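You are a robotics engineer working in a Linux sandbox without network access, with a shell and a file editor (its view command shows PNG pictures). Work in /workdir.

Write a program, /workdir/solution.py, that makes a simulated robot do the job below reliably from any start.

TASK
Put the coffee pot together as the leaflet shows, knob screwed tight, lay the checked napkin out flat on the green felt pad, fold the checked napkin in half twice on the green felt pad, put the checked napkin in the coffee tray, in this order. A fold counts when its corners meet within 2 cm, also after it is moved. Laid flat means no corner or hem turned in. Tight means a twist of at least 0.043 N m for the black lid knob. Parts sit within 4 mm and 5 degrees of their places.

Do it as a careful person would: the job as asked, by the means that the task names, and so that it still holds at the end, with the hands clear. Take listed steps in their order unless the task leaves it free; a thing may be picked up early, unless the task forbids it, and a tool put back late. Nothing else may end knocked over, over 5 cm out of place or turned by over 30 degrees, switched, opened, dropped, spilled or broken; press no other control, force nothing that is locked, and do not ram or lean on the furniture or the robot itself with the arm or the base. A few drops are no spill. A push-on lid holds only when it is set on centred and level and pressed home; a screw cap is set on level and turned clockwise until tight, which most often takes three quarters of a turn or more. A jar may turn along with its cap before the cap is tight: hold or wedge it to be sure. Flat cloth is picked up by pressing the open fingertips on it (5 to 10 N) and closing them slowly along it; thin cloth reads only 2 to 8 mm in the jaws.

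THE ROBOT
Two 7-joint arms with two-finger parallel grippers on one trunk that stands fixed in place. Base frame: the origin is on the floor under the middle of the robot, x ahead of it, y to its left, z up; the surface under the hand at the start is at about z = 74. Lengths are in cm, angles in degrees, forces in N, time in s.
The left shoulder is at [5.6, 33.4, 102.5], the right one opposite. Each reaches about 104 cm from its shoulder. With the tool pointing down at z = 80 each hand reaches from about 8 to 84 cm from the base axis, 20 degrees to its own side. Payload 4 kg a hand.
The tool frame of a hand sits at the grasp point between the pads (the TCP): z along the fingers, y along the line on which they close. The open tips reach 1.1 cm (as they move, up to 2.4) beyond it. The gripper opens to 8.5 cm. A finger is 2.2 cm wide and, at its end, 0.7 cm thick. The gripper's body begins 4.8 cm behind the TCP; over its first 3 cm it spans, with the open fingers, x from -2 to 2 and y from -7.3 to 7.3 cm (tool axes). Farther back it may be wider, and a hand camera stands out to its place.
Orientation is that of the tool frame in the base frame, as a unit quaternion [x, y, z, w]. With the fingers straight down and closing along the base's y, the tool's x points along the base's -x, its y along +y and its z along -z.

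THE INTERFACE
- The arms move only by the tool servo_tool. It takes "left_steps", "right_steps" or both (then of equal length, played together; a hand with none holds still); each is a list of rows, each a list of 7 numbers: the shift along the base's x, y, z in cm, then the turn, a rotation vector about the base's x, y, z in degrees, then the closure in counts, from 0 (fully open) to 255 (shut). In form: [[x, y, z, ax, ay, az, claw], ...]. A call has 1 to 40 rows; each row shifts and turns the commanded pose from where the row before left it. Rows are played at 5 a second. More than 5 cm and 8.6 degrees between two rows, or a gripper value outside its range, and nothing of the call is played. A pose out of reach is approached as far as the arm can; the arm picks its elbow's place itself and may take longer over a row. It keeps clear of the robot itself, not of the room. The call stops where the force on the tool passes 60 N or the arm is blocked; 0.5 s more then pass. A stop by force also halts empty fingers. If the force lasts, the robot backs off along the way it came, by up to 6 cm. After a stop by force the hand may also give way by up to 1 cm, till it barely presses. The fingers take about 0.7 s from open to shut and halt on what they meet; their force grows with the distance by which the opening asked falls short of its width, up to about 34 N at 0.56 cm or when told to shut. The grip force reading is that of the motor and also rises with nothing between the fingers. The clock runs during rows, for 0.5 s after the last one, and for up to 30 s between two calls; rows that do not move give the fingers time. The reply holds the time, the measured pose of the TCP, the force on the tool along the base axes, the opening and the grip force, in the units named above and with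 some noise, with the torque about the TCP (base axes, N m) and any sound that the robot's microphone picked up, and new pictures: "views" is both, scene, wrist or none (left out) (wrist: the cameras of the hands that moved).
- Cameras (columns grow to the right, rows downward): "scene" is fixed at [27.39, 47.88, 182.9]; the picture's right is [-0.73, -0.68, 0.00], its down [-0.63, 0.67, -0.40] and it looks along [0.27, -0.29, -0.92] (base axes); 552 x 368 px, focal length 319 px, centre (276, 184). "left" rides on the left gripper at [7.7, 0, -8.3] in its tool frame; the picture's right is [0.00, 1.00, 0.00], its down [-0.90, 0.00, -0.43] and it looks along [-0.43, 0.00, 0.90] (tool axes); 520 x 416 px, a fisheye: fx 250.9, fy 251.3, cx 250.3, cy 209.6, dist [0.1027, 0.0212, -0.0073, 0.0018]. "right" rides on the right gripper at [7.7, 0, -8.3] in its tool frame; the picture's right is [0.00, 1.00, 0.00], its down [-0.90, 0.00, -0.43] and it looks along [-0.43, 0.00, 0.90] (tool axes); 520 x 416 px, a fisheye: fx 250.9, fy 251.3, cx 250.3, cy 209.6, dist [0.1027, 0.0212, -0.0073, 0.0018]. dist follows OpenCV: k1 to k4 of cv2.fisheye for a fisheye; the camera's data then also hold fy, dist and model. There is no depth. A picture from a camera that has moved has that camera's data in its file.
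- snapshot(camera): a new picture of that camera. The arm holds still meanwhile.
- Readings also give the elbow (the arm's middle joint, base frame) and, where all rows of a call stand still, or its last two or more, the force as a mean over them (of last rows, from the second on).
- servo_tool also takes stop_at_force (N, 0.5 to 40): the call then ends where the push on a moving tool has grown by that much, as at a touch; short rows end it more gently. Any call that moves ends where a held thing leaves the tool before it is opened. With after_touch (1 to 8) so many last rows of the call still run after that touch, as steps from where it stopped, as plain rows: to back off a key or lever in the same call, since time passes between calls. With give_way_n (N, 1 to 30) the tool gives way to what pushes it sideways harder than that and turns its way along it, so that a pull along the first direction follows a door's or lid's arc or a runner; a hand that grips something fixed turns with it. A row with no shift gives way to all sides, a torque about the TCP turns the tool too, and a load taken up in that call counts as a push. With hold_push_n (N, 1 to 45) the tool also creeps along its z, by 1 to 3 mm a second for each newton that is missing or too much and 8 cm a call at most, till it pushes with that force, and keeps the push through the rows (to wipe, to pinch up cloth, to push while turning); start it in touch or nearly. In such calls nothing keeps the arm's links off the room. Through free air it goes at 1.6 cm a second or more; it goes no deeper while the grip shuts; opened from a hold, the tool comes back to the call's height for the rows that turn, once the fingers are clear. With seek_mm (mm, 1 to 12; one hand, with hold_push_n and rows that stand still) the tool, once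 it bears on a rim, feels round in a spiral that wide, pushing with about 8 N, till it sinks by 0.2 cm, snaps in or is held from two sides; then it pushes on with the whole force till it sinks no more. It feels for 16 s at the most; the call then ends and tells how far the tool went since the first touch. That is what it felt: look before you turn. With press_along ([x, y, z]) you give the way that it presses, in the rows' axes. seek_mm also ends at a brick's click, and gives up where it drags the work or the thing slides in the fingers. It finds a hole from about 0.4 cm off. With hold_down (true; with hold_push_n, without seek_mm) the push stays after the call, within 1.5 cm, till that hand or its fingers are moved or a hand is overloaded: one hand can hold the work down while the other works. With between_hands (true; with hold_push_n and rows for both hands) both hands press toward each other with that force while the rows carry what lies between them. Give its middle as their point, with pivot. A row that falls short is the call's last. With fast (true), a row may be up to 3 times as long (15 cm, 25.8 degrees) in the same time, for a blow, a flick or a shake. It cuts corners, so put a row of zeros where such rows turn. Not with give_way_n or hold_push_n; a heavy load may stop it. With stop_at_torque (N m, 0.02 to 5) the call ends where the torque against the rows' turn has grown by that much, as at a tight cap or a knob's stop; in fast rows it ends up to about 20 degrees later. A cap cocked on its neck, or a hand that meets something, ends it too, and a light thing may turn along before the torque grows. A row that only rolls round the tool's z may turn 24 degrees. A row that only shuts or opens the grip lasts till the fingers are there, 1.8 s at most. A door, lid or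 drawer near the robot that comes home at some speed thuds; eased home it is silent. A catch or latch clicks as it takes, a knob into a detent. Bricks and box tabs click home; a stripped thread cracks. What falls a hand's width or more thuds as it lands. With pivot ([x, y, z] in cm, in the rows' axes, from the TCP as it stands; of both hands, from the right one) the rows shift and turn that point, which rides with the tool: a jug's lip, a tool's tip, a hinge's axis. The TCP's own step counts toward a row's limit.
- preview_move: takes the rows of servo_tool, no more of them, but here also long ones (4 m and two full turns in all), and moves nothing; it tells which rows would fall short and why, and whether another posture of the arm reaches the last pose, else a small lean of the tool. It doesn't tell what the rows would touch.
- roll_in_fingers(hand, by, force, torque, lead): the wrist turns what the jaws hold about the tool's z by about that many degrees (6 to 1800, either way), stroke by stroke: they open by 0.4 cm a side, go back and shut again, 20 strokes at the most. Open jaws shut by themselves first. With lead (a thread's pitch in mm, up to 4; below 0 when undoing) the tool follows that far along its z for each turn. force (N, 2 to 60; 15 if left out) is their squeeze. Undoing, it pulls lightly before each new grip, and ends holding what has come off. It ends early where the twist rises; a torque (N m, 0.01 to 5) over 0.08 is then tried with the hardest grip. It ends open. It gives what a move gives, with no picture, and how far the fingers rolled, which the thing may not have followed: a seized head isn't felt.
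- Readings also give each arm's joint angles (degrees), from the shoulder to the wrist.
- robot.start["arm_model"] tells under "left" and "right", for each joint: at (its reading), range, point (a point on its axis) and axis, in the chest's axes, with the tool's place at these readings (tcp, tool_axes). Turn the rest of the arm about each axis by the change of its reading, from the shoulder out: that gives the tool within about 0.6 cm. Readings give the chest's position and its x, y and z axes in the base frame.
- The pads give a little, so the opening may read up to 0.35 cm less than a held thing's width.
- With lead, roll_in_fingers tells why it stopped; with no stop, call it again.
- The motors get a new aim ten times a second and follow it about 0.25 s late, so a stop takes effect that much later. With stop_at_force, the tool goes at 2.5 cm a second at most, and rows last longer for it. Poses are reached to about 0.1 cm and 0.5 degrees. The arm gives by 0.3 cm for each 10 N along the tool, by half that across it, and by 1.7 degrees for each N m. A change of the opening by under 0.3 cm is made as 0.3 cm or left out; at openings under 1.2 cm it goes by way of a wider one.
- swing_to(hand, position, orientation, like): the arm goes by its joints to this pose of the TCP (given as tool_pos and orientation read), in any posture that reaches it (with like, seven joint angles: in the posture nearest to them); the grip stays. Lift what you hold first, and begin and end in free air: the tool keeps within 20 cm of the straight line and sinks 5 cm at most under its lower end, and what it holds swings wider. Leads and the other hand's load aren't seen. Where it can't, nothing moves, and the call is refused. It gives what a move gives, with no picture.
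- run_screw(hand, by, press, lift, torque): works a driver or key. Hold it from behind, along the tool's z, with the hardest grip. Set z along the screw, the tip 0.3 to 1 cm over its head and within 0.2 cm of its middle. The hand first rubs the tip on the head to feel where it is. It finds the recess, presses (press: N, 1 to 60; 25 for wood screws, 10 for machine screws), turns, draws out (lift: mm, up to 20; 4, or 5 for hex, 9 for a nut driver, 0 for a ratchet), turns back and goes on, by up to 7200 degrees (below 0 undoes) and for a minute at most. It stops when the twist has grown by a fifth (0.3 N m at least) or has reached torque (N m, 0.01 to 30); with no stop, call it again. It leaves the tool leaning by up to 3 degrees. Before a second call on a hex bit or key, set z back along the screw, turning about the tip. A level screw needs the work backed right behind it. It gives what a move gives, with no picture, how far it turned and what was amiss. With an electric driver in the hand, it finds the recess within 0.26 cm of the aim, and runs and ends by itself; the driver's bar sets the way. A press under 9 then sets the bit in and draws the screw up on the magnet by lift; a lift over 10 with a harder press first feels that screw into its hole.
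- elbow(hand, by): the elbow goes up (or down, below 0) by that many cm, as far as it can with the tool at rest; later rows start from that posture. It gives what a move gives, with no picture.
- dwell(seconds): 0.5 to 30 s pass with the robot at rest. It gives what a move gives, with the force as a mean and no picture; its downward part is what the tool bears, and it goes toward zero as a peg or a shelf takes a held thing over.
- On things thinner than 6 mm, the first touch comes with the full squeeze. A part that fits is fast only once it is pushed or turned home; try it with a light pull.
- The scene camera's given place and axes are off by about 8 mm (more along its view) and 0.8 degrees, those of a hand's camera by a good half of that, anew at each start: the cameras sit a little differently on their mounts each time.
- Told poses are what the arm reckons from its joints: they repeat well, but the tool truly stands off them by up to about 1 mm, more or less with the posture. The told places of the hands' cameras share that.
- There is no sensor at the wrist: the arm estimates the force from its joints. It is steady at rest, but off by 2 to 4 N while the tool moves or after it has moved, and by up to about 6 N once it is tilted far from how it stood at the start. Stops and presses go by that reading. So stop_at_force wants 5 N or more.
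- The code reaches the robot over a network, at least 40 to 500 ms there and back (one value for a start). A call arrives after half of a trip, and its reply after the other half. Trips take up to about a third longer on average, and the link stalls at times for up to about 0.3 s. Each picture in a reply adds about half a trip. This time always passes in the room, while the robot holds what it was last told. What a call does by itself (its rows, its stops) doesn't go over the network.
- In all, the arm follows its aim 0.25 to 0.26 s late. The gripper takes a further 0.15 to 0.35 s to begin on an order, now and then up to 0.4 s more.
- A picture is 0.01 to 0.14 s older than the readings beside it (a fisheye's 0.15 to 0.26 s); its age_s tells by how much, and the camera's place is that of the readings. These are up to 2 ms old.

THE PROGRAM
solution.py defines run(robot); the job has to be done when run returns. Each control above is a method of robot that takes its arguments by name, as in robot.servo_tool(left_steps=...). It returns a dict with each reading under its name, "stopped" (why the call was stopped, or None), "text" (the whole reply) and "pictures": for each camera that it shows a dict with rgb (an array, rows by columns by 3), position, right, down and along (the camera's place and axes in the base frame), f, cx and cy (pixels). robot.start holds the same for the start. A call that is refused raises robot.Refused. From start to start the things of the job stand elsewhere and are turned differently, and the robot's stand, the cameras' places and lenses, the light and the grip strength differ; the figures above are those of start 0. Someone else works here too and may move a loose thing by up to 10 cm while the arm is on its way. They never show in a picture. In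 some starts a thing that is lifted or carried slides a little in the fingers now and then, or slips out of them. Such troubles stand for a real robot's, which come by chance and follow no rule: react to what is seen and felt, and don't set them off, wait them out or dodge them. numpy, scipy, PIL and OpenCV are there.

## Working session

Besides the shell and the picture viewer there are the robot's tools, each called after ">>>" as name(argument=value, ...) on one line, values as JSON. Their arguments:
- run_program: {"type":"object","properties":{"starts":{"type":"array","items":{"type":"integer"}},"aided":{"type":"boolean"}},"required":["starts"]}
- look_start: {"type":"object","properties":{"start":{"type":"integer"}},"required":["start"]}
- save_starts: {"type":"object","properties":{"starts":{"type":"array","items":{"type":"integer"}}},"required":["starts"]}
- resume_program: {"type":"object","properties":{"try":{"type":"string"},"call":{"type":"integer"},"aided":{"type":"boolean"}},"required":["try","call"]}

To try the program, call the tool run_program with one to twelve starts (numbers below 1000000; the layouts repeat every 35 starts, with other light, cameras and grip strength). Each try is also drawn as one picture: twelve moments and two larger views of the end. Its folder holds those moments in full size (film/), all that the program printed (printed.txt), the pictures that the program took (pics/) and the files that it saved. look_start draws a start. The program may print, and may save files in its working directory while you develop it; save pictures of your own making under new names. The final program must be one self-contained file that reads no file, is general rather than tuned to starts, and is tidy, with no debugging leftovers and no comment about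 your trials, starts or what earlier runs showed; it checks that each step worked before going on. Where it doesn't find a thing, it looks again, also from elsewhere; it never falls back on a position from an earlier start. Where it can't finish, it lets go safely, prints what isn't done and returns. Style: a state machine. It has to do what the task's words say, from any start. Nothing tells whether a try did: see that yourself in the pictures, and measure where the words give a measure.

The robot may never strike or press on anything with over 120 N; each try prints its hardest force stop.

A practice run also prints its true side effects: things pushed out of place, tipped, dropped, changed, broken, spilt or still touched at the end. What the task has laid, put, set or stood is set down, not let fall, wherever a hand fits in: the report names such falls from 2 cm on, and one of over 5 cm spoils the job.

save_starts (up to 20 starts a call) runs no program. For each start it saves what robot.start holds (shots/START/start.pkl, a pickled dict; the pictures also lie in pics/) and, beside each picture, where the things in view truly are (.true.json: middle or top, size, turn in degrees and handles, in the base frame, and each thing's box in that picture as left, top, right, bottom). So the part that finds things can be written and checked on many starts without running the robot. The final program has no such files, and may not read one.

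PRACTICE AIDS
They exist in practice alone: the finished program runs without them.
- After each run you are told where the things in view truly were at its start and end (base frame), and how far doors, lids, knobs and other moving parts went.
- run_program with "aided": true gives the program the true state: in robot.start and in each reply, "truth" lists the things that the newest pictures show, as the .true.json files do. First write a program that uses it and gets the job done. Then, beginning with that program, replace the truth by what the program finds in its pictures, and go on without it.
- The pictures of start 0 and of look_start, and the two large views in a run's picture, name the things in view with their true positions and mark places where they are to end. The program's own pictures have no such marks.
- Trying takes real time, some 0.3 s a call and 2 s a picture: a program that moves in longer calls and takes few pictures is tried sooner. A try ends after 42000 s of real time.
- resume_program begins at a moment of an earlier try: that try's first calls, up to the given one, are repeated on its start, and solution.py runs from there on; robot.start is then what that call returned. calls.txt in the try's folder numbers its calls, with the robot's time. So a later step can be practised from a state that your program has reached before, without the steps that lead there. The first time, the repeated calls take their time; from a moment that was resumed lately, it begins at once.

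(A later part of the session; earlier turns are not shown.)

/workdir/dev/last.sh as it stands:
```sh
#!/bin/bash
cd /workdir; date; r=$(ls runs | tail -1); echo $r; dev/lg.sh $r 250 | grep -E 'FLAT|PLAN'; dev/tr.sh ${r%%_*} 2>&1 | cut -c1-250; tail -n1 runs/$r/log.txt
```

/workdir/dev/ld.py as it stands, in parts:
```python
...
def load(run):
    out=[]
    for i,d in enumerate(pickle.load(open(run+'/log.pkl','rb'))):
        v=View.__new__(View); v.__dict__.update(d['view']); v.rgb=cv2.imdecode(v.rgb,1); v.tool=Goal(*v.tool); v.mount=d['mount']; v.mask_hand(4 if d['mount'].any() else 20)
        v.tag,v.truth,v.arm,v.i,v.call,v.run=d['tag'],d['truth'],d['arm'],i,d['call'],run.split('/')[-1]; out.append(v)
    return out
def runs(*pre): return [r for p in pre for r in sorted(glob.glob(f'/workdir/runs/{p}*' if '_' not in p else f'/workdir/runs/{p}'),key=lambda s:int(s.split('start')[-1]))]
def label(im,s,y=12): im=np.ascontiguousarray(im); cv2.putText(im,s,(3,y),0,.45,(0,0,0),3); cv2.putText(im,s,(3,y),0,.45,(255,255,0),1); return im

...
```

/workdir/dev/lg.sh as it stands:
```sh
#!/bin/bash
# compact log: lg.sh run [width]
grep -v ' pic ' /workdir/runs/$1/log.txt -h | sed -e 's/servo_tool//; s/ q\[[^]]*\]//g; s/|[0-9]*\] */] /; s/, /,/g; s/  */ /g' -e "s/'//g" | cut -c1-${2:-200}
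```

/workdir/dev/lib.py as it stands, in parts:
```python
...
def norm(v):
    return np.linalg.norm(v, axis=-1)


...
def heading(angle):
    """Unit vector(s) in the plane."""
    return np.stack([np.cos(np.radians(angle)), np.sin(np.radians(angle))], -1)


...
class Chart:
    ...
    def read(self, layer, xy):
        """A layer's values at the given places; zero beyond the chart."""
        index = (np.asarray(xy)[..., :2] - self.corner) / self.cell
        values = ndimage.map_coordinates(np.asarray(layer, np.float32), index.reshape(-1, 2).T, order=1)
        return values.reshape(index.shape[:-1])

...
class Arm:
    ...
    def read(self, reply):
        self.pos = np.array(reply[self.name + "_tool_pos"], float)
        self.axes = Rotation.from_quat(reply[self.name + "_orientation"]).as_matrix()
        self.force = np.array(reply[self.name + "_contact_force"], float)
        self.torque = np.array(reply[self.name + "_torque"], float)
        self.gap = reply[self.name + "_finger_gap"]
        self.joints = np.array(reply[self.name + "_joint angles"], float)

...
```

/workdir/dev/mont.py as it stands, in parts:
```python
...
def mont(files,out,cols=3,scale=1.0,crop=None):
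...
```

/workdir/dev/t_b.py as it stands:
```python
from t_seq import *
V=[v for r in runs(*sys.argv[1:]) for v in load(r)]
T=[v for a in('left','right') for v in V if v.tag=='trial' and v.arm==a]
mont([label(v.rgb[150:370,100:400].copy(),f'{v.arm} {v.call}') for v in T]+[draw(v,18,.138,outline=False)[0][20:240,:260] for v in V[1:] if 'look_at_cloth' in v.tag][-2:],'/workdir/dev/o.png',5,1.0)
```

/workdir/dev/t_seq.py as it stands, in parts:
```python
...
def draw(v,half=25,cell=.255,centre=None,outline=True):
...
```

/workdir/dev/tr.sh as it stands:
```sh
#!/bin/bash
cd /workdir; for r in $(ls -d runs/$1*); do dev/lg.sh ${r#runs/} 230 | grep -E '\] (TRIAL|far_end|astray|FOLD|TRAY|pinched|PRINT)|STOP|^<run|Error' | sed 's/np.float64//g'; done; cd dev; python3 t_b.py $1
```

```bash
cd /workdir && sed -i 's/TRIAL|FOLD/TRIAL|far_end|astray|FOLD/' dev/tr.sh && dev/last.sh
```

```text
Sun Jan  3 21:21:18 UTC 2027
060_start5
[234] FOLD0 gaps 43.84 hems [30.94 31.22 30.64 31.14] miss [0.51 0.11 0.43 0.09] 0.53 [[ 47.4 19.4 74.5] [ 47.2 -11.6 75.1] [ 78.1 -11.2 75.4] [ 78.3 19.3 75.5]]
[234] astray [9.15 1.82] Rectangle(centre=array([62.88320135, 4.09800749]),yaw=1.497558149296509,size=array([30.78753988,31.18025407]))
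[252] FOLD0 gaps 43.28 hems [26.13 30.68 28.63 30.9 ] miss [0.03 0.07 0.34 0.33] 0.99 [[ 40.3 18.3 72.6] [ 39.2 -12.5 72.1] [ 69.5 -12.9 75.3] [ 70.4 17.3 75.5]]
[252] astray [0.43 0.14] Rectangle(centre=array([54.46782379, 2.71484111]),yaw=-0.4017869371404288,size=array([31.2 ,30.79353438]))
[266] TRIAL in [7.04,7.0] [[ 40.3 18.3 72.6] [ 39.2 -12.5 72.1] [ 69.5 -12.9 75.3] [ 70.4 17.3 75.5]]
[271] TRIAL shut [0.16,0.16] [[ 40. 18.2 75.2] [ 38.2 -12.3 75.1] [ 69.3 -12.3 75.3] [ 68.3 18.5 75.5]]
[277] far_end [ 1.88 -0.88 -2.44] 45 45
[277] TRIAL top [[ 61.67 -14.25] [ 63.19 16.51]] [[ 49.4 18.5 85.4] [ 49.8 -11.9 86.9] [ 61.3 -14.7 75.3] [ 62.9 15.6 75.5]]
[282] TRIAL down [0.16,0.16] [[ 61.9 15.8 76.8] [ 61.9 -13.7 76.8] [ 61.4 -14.8 75. ] [ 64.2 15.7 75.5]]
[286] TRIAL out [1.56,1.56] [[ 64. 16. 76. ] [ 62.4 -14.8 74.6] [ 61.7 -15.2 74.7] [ 64.2 15.3 75.5]]
[300] FOLD1 gaps [0.81 0.88] hems [15.37 31.41 15.2 31.53] miss [0.14 0.66 0.18 0.17] 0.45 [[ 64. 16. 76. ] [ 62.4 -14.8 74.6] [ 61.7 -15.2 74.7] [ 64.2 15.3 75.5]]
[316] FOLD1 gaps [0.71 0.95] hems [28.3 15.48 31.72 15.78] miss [0.83 0.2 0.29 0.14] 1.85 [[77.2 -3.2 76. ] [49.9 -7.3 74.6] [49.1 -6.8 74.7] [76.7 -3.2 75.5]]
[316] astray [9.36 6.12] Rectangle(centre=array([62.26696358, 2.23149876]),yaw=8.049841237659649,size=array([30.0121387 ,15.63034908]))
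[326] FOLD1 gaps [0.78 0.87] hems [27.01 15.25 28.22 14.98] miss [0.19 0.19 0.17 0.51] 0.68 [[69.4 -8.4 76. ] [40.2 -9.1 74. ] [39.7 -8.6 73.5] [68.8 -8.4 75.5]]
[326] astray [0.21 1.12] Rectangle(centre=array([54.28030949,-0.75848417]),yaw=-0.592186624458634,size=array([31.2 ,15.11626529]))
[340] TRIAL in [7.04,7.04] [[69.4 -8.4 76. ] [40.2 -9.1 74. ] [39.7 -8.6 73.5] [68.8 -8.4 75.5]]
[346] TRIAL shut [0.2,0.2] [[69.2 -8.2 76. ] [39.8 -8.9 75.8] [39.5 -8.2 75.2] [68.6 -8.3 75.5]]
[352] far_end [ 1.59 -0.06 1.4 ] 69 91
[352] TRIAL top [[62.07 -8.06] [61.86 7.05]] [[61.5 -8.2 76. ] [48.8 -9.2 86.4] [49.1 -8.3 86.5] [61. -8.3 75.5]]
[356] TRIAL down [0.2,0.2] [[61.9 -8.5 75.4] [60.2 -8.2 77.3] [61.2 -7.7 76.9] [61.3 -8.5 75.2]]
[360] TRIAL out [1.6,1.6] [[61.9 -8.8 75.1] [61. -9.6 75.7] [61.7 -8.9 75.4] [61.3 -8.8 75. ]]
[375] FOLD2 gaps 1.35 hems [15.18 16.11 16.05 15.77] miss [0.34 0.5 1.14 0.11] 0.37 [[61.9 -8.8 75.1] [61. -9.6 75.7] [61.7 -8.9 75.4] [61.3 -8.8 75. ]]
[375] PRINT True
[375|859] end
```

View /workdir/dev/o.png

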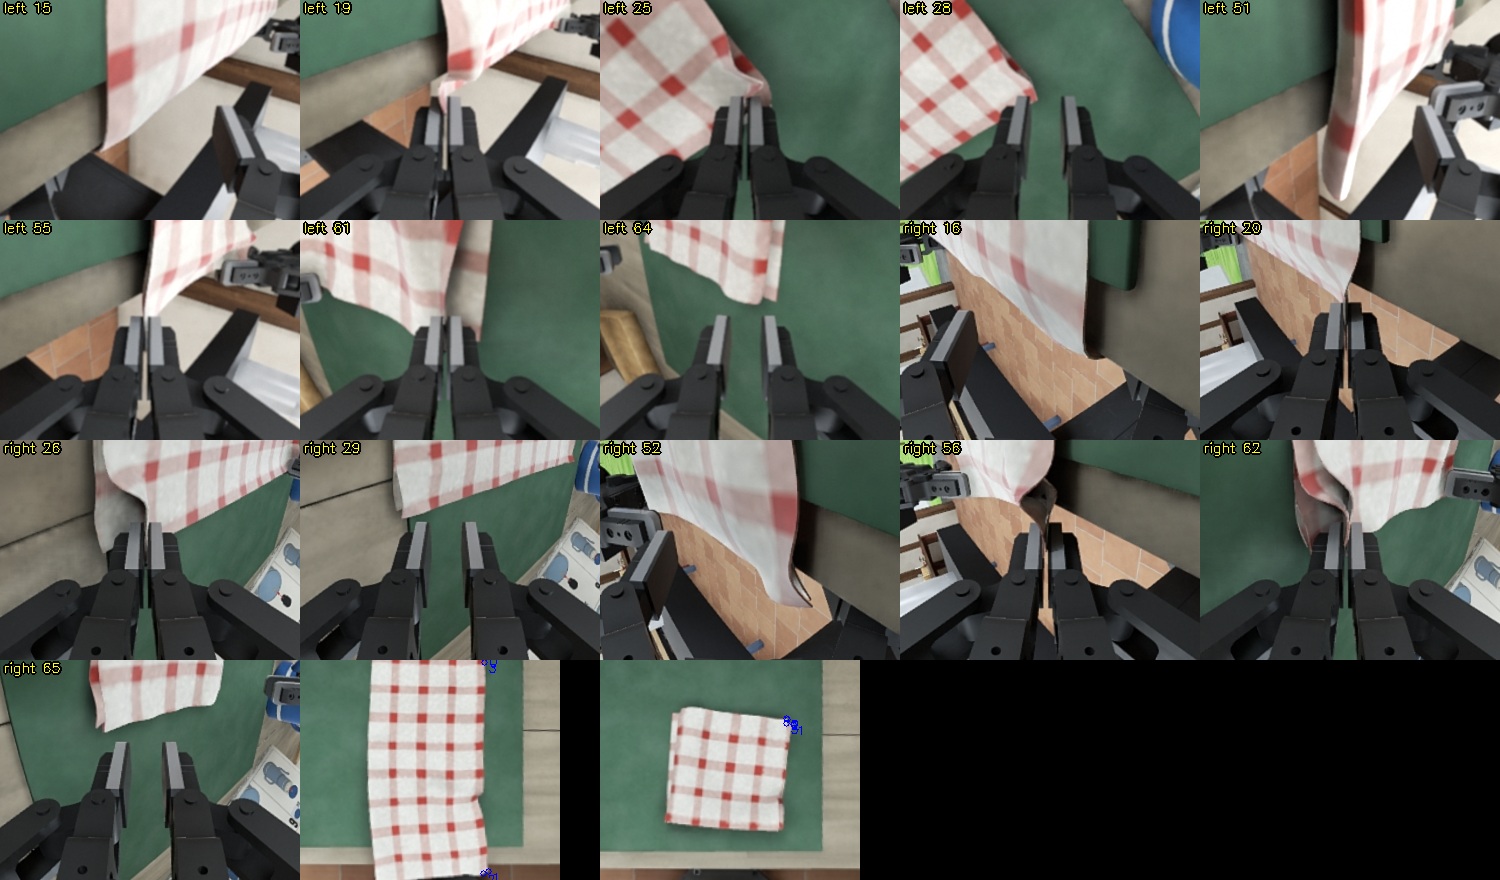

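```bash
cd /workdir/dev && cat > t_pf.py <<'E'
from t_seq import *
import re
ims=[]
for r in runs(*sys.argv[1:]):
    V={v.i:v for v in load(r)}; L=open(r+'/log.txt').read().split('\n'); pic=None; pre=None
    for i,l in enumerate(L):
        if 'FLAT' in l or 'FOLD' in l: break
        if ' pic ' in l: pic=int(l.split(' pic ')[1].split()[0])
        if 'PAIR' in l or 'ONE' in l: tips=re.findall(r'array\(\[([^\]]*)\]\), inward=([-\d.]+), likeness=([\d.]+)',l)
        if 'pinched' in l:
            g=eval(l.split('pinched')[1])
            if min(g)<.015:
                j=max(k for k in range(i) if 'hold_push' in L[k]); 
                def P(l): return re.findall(r'\|(\w) (\[[^\]]*\]) F(\[[^\]]*\]) T\S+ g(\S+)',l)
                for a,b,c in zip(P(L[j-1]),P(L[j]),g):
                    if c<.015:
                        p=np.array(eval(a[1])); t=min(tips,key=lambda t:norm(np.array(eval(t[0]))-p[:2])); tp=np.array(eval(t[0]))
                        im,px=draw(V[pic],8,.08,tp,False); cv2.arrowedLine(im,px(tp),px(tp+3.8*heading(float(t[1]))),(0,0,0),1); cv2.circle(im,px(p),3,(255,255,0),1)
                        ims.append(label(im,f'g{a[3]}>{b[3]} z{p[2]}>{eval(b[1])[2]}',195))
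mont(ims,'o.png',7,1)
E
python3 t_pf.py 050
```

```text
(no output)
```

View /workdir/dev/o.png

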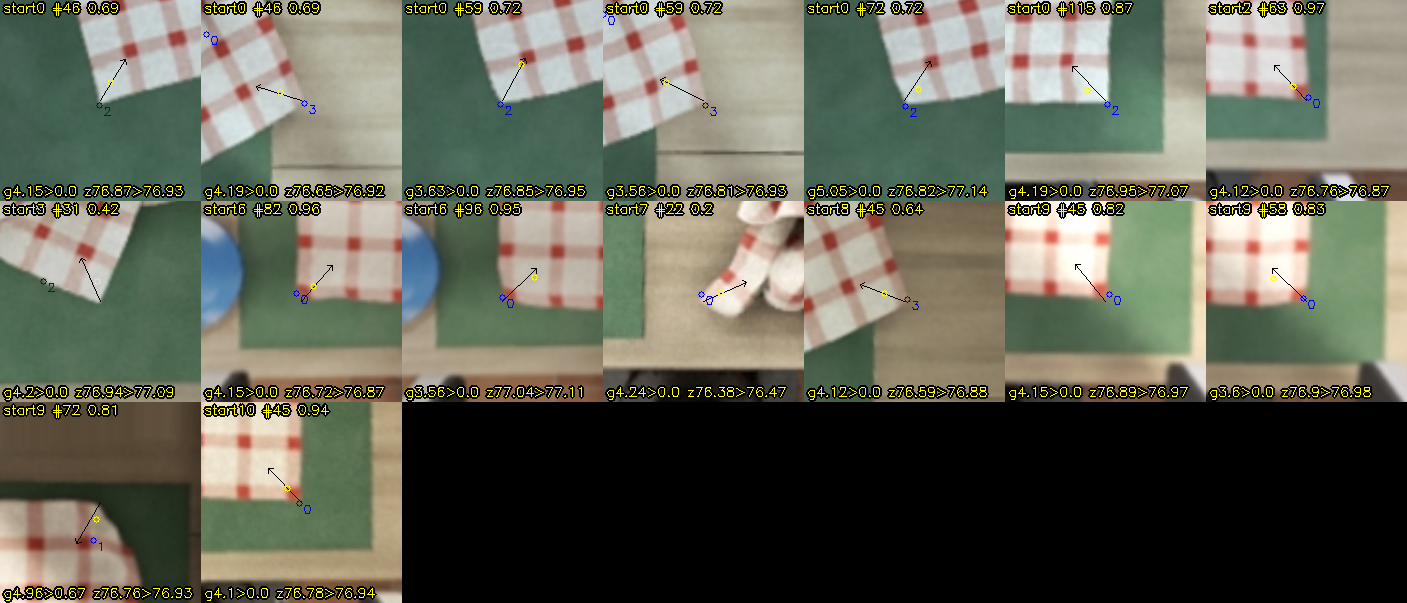

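```bash
cd /workdir; wc -l src/*; cat src/n_cloth.py
```

```text
   70 src/a_geom.py
  149 src/b_view.py
  239 src/c_arm.py
   95 src/d_table.py
  130 src/e_parts.py
  152 src/f_cloth.py
  438 src/m_job.py
  293 src/n_cloth.py
  183 src/o_fold.py
    8 src/y_run.py
   70 src/z_dev.py
 1827 total


# A pinch of cloth: the middle between the fingertips, the bearing along which they close, their opening, the roll
# that sets the finger behind that bearing a little lower, how far the wrist is to turn afterward, and the tilts
# toward the right of that bearing that are allowed.
Nip = namedtuple("Nip", "place across gap roll rotation tilts", defaults=(0.0, 0.0, (0, 12, -12, 24, -24, 36, -36)))

# For each arm, the goal at which it pinches and the goals that follow.
Plan = namedtuple("Plan", "merit pinches paths")


def fingertips_at(point, axes, gap):
    """The goal that has the middle between the fingertips over the point, and their edges at its height."""
    return Goal(point - tip_length(gap) * axes[:, 2] + np.abs(axes[2, :2]) @ [1.1, 0.5] * UP, axes, gap)


class ClothWork(Machine):
    """The moves that the machines which handle the napkin share."""

    def __init__(self, rig):
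        super().__init__(rig)
        self.pad = rig.room.pad

    def ease(self, arm, goal):
        """How well a goal suits the arm; below zero it is out of reach or too near something."""
        camera = (goal.pos + WRIST_AND_CAMERA @ goal.axes.T)[:, 2].min() - PAD_TOP
        return min(arm.slack(goal), self.room.clearance(arm.outline(goal)) - 1.0, camera - 1.0, 2.0)

    def apart(self, goals):
        """The room between the two arms at {arm: goal}, beyond what the robot keeps between its links."""
        if len(goals) < 2:
            return np.inf
        hands = [arm.outline(goal)[::2] for arm, goal in goals.items()]
        links = [np.concatenate([np.linspace(*ends, 12) for ends in itertools.pairwise(
            [arm.shoulder, *arm.forearm(goal), goal.pos - 14 * goal.axes[:, 2]])]) for arm, goal in goals.items()]
        return min(norm(hands[0][:, None] - hands[1]).min() - 1.5, norm(links[0][:, None] - links[1]).min() - 10.7)

    def pinch_options(self, arm, nip, sequel):
        """(merit, path) for each way in which the arm can make the nip and go on to the goals sequel(arm, goal)."""
        ground = min(self.room.ground(nip.place + out * heading(nip.across)) for out in (-2.5, 2.5))
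        for yaw, tilt in itertools.product((nip.across - 90, nip.across + 90), nip.tilts):
            lean = tilt * heading(nip.across - 90) + nip.roll * heading(nip.across)
            goal = fingertips_at(at(nip.place, ground + 0.05), attitude(yaw, lean), nip.gap)
            path = [goal, *sequel(arm, goal)]
            ease = min(arm.slack(goal._replace(pos=goal.pos + 3 * UP)), *(self.ease(arm, each) for each in path))
            wound = abs(arm.unwound(yaw, nip.place) + nip.rotation + 15 * arm.side)
            if ease > 0:
                yield ease - abs(tilt) / 12 - max(wound - 100, 0) / 15, path

    def plan_pinch(self, nips, sequel=lambda arm, goal: []):
        """The easiest Plan that begins with the pinches {arm: nip}; None if there is none."""
        best = None
        choices = itertools.product(*(self.pinch_options(arm, nip, sequel) for arm, nip in nips.items()))
        for merits, paths in sorted((tuple(zip(*choice)) for choice in choices), key=lambda choice: -sum(choice[0])):
            if best and sum(merits) + 4 < best.merit:
                break
            room = min(4, *(self.apart(dict(zip(nips, goals))) for goals in zip(*paths)))
            if room > 0 and (not best or sum(merits) + room > best.merit):
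                best = Plan(sum(merits) + room, *({arm: path[part] for arm, path in zip(nips, paths)} for part in (0, slice(1, None))))
        return best

    def holding_goal(self, arm, tips, yaw):
        """The most upright goal with the shut fingertips there that suits the arm."""
        leans = [np.zeros(2)] + [tilt * heading(way) for tilt in (12, 24, 36, 48) for way in range(0, 360, 45)]
        goals = [(norm(lean), fingertips_at(tips, attitude(yaw, lean), SHUT)) for lean in leans]
        return max(goals, key=lambda option: self.ease(arm, option[1]) - option[0] / 30)[1]

    def hover(self, goals):
        for arm in sorted(goals, key=lambda arm: norm(arm.pos[:2] - self.pad.centre)):
            self.rig.travel(arm, arm.within_reach(goals[arm]._replace(pos=goals[arm].pos + 6 * UP)))

    def pinch(self, goals, stages=1):
        """Presses the open fingertips on the cloth at {arm: goal}, shuts them slowly and lifts a little."""
        self.hover(goals)
        self.rig.move({arm: [goal._replace(pos=goal.pos + UP), goal] for arm, goal in goals.items()})
        for stage in reversed(range(stages)):
            self.slide_fingers({arm: goal.gap * stage / stages for arm, goal in goals.items()}, 7)
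        for _ in range(3):
            if not self.rig.move({arm: [Goal(goal.pos + 3 * UP)] for arm, goal in goals.items()}, step=1.5):
                break
        note("pinched", [arm.gap for arm in goals])
        self.check_hold(goals)

    def slide_fingers(self, gaps, push):
        """Brings the fingers to {arm: gap} while they press on the cloth."""
        for _ in range(4):
            rows = {arm: [[0.0, 0.0, -0.001 * bool(k), 0.0, 0.0, 0.0, counts(np.interp(k, [0, 6], [arm.gap, gap]))]
                          for k in range(9)] for arm, gap in gaps.items()}
            if not self.rig.play(rows, hold_push_n=push):
                break

    def check_hold(self, arms):
        if not all(0.015 < arm.gap < 1.5 for arm in arms):
            raise Trouble("the fingers do not hold the cloth")

    def bear(self, paths, **options):
        """Carries the cloth along {arm: goals}. Cloth that settles in the jaws stops the robot, though it is still held."""
        for _ in range(3):
            stopped = self.rig.move(paths, **options)
            self.check_hold(paths)
            if not stopped:
                return
            if max(norm(arm.force) for arm in paths) > 12:
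                break
            paths = {arm: path[int(np.argmin([norm(goal.pos - arm.pos) for goal in path])):] for arm, path in paths.items()}
            paths = {arm: path[-min(map(len, paths.values())):] for arm, path in paths.items()}
        raise Trouble(stopped)

    def release(self, arms, onward=np.zeros(2)):
        """Opens the fingers, with the lower one staying where it is, sweeps them onward and draws them back."""
        paths = {}
        for arm in arms:
            opened = arm.pos + 1.3 * arm.axes[2, 1] * arm.axes[:, 1]
            swept = opened + at(onward, 0)
            clear = swept - 4.5 * arm.axes[:, 2]
            paths[arm] = [arm.within_reach(Goal(pos, arm.axes, 2.8)) for pos in [opened] * 3 + [swept, clear, clear + 3 * UP]]
        for _ in range(3):
            if not self.rig.move(paths, step=1.5):
                break

    def shove(self, poses, touches, gap=SHUT):
        """Slides the cloth through the poses (x, y, yaw), pressing lightly at {arm: place on the cloth}."""
        poses = np.concatenate([np.linspace(*ends, 4) for ends in itertools.pairwise(poses)])
        paths = {arm: [fingertips_at(at(Rectangle(pose[:2], pose[2], None).place(touch), PAD_TOP + 0.25), attitude(pose[2]), gap)
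                       for pose in poses] for arm, touch in touches.items()}
        self.hover({arm: path[0] for arm, path in paths.items()})
        self.rig.move({arm: [Goal(path[0].pos + UP), path[0]] for arm, path in paths.items()})
        self.rig.move({arm: [path[0]] * 2 + path for arm, path in paths.items()}, step=1.0, hold_push_n=4)
        self.rig.move({arm: [Goal(arm.pos + 5 * UP)] for arm in paths})

    def look_at_cloth(self, centre, distance=42):
        self.park(self.rig.left)
        view = self.rig.look(self.rig.right, viewpoint(at(centre - [0.1 * distance, 0], PAD_TOP), distance, 0, (8, 0)))
        return Cloth(view, centre, self.room)

    def recover(self):
        for arm in self.rig.arms:
            self.free_hand(arm)
        for arm in self.rig.arms:
            self.park(arm)
        return self.begin


class Spreading(ClothWork):
    """Lifts the napkin by ever better points and lays it out again, until it lies flat on the pad."""

    duty = "laying the napkin out flat on the pad"
    patience = 24

    def __init__(self, rig):
        super().__init__(rig)
        self.expected = self.pad.centre + [-5, -28]
        self.cloth = self.shape = self.plan = None
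        self.misses = self.ironed = 0
        self.areas = []
        self.chance = np.random.default_rng(0)

    def nip_at(self, tip):
        """A pinch of the very tip, with one finger beside the cloth; after a miss, with both fingers on it."""
        inside, gap, roll = ((1.7, 4.2, 3.0), (3.2, 3.6, 0.0), (1.4, 5.0, 2.0), (4.2, 5.0, 0.0))[self.misses % 4]
        return Nip(tip.place + inside * heading(tip.inward), tip.inward, gap, roll)

    def worth(self, one, other):
        """How good two tips are to lift the napkin by: best are the two ends of one hem."""
        span = other.place - one.place
        beside = np.mean((self.cloth.cells - one.place) @ heading(bearing(span) + 90) > 0)
        beside = min(beside, 1 - beside)
        if not 17 < norm(span) < 38 or beside > 0.3:
            return -np.inf
        corners = np.clip((np.array([one.likeness, other.likeness]) - 0.3) / 0.45, 0, 1)
        one_hem = corners.min() * (abs(one.stripes - other.stripes) == 1)
        return (corners.sum() + 0.5 * one_hem - 1.5 * beside + min(norm(span), 30) / 30 + 0.3 * abs(unit(span)[1])
                - (one.place[0] + other.place[0]) / 400 + 0.2 * self.misses * self.chance.normal())

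    def plan_lay(self, one, other):
        """The pinches of two tips, and how far each hand then turns for the napkin to trail toward the robot."""
        for left, right in sorted(((one, other), (other, one)), key=lambda pair: -pair[0].place[1]):
            swing = wrap(90 - bearing(left.place - right.place))
            turned_over = (self.cloth.centre - right.place) @ heading(-swing) > 0
            nips = {self.rig.left: self.nip_at(left), self.rig.right: self.nip_at(right)}
            rotations = {arm: swing - turned_over * np.clip(2 * wrap(nip.across + swing), -80, 80) for arm, nip in nips.items()}
            nips = {arm: nip._replace(rotation=rotations[arm]) for arm, nip in nips.items()}
            if abs(swing) < 115 and (plan := self.plan_pinch(nips)):
                note("plan", swing, turned_over)
                return plan.pinches, rotations
        return None

    # The states.

    def begin(self):
        return self.assess

    def assess(self):
        self.cloth = cloth = self.look_at_cloth(self.expected)
        astray = norm(cloth.centre - self.expected)
        self.expected = cloth.centre
        if astray > (15 if cloth.whole else 4):
            return self.assess
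        self.shape = shape = cloth.quadrangle()
        note("CLOTH area", cloth.area, "open", TRUTH.get("checked napkin", {}).get("lies_open"), shape.hems, shape.missing, shape.waviness, TRUTH.get("checked napkin", {}).get("own_corners"))
        if np.abs(shape.hems - SIDE).max() < 1.5 and shape.waviness < 1.6 and shape.missing.max() < 3.5:
            if self.pad.beyond(shape.corners).max() > -1.3 or abs(shape.yaw) > 5:
                return self.square_up
            if self.ironed and shape.missing.max() < 0.9 and shape.waviness < 1.0:
                return None
            if self.ironed < 2:
                return self.iron
        self.ironed = 0
        self.areas.append(cloth.area)
        stuck = len(self.areas) > 2 and max(self.areas[-2:]) < min(self.areas[-3] + 40, 0.7 * SIDE ** 2)
        if cloth.area > 0.31 * SIDE ** 2 and not stuck:
            pairs = [(self.worth(*pair), pair) for pair in itertools.combinations(cloth.tips(), 2)]
            for worth, pair in sorted(pairs, key=lambda option: -option[0]):
                self.plan = np.isfinite(worth) and self.plan_lay(*pair)
                if self.plan:
                    note("PAIR", min(t.likeness for t in pair) > .55, *pair)
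                    return self.lay_by_two
        self.areas.clear()
        return self.lay_by_one

    def lay_by_one(self):
        """Hangs the napkin from one tip, which undoes its tangles, and draws it out along the pad."""
        arm = self.rig.right
        for tip in sorted(self.cloth.tips(), key=lambda tip: -max(tip.likeness, 0.5) + (self.misses > 1) * self.chance.normal()):
            rotation = wrap(-90 - tip.inward, 180)
            if plan := self.plan_pinch({arm: self.nip_at(tip)._replace(rotation=rotation)}):
                break
        else:
            raise Trouble("no tip of the napkin is within reach")
        note("ONE", tip)
        self.misses += 1
        self.pinch(plan.pinches)
        yaw = yaw_and_lean(arm.axes)[0] + rotation
        end = at(self.pad.centre + [-3, 14], PAD_TOP + 1)
        way = [at(tip.place, PAD_TOP + 36), end + [0, -45, 46], end + [0, -22, 23], end]
        self.bear({arm: [self.holding_goal(arm, tips, yaw) for tips in way[:2]]}, rest=3)
        self.bear({arm: [self.holding_goal(arm, tips, yaw) for tips in way[2:]]}, step=3.5)
        self.release([arm])
        self.expected, self.misses = end[:2] + [0, -18], 0
        return self.assess

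    def lay_by_two(self):
        """Hangs the napkin from two tips, pulls it taut, and draws it onto the pad over the table's edge."""
        def abreast(*stations):
            return {arm: [self.holding_goal(arm, at(self.pad.centre + [x, arm.side * width / 2 - 0.7], PAD_TOP + z), yaws[arm])
                          for x, z in stations] for arm in goals}

        def reached():
            return norm(np.subtract(*(arm.pos + tip_length(SHUT) * arm.axes[:, 2] for arm in goals)))

        rig, (goals, rotations) = self.rig, self.plan
        self.misses += 1
        self.pinch(goals)
        self.expected = self.pad.centre
        yaws = {arm: arm.unwound(yaw_and_lean(arm.axes)[0], arm.pos) for arm in goals}
        middle = (rig.left.pos + rig.right.pos) / 2
        width, edge = max(reached() - 2, 17), TABLE_EDGE
        self.bear({arm: [arm.within_reach(Goal(at(0.95 * arm.pos + 0.05 * middle, PAD_TOP + 14), arm.axes))] for arm in goals})
        yaws = {arm: np.clip(yaw + rotations[arm] + 15 * arm.side, -135, 135) - 15 * arm.side for arm, yaw in yaws.items()}
        self.bear(abreast((-8, 37)), rest=2)
        rig.move({rig.right: [Goal(rig.right.pos + [0, width - 42, 0])]}, step=0.4, stop_at_force=7)
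        width = reached() - 0.6
        note("STRETCH", width + 0.6, rig.left.force, rig.right.force)
        self.check_hold(goals)
        self.bear(abreast((edge - 4, 36), (edge - 4, 19)), step=3, rest=3)
        self.bear(abreast((edge + 14, 7), (13.5, 1)), step=2.5)
        self.release(goals)
        self.misses = 0
        return self.assess

    def square_up(self):
        """Presses lightly with both hands, and so slides the napkin straight and to the middle of the pad."""
        self.shove([[*self.shape.centre, self.shape.yaw], [*self.pad.place([-1, -1.5]), self.pad.yaw]],
                   {arm: [0, 10 * arm.side] for arm in self.rig.arms})
        self.expected = self.pad.centre
        return self.assess

    def iron(self):
        """Strokes each corner out toward its tip, while the other hand pins the napkin near the opposite corner."""
        centre = self.shape.centre
        for diagonal in ([3, 1], [2, 0]):
            paths = {}
            for arm, corner in zip(self.rig.arms, self.shape.corners[diagonal]):
                inward = unit(centre - corner)
                goal = self.holding_goal(arm, at(corner, PAD_TOP), wrap(bearing(inward) + 90, 180))
                pin = [(7, 1.5), (7, -0.25), (7, -0.25), (7, -0.25), (7, 1.5)]
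                stroke = [(7, 1.5), (7, 0.15), (-1.5, 0.15), (-1.5, 3), (7, 3)]
                paths[arm] = [goal._replace(pos=goal.pos + at(inside * inward, height))
                              for inside, height in (pin + stroke if arm.side > 0 else stroke + pin)]
            self.hover({arm: path[1] for arm, path in paths.items()})
            self.rig.move(paths, step=1.5)
        self.ironed += 1
        return self.assess
```

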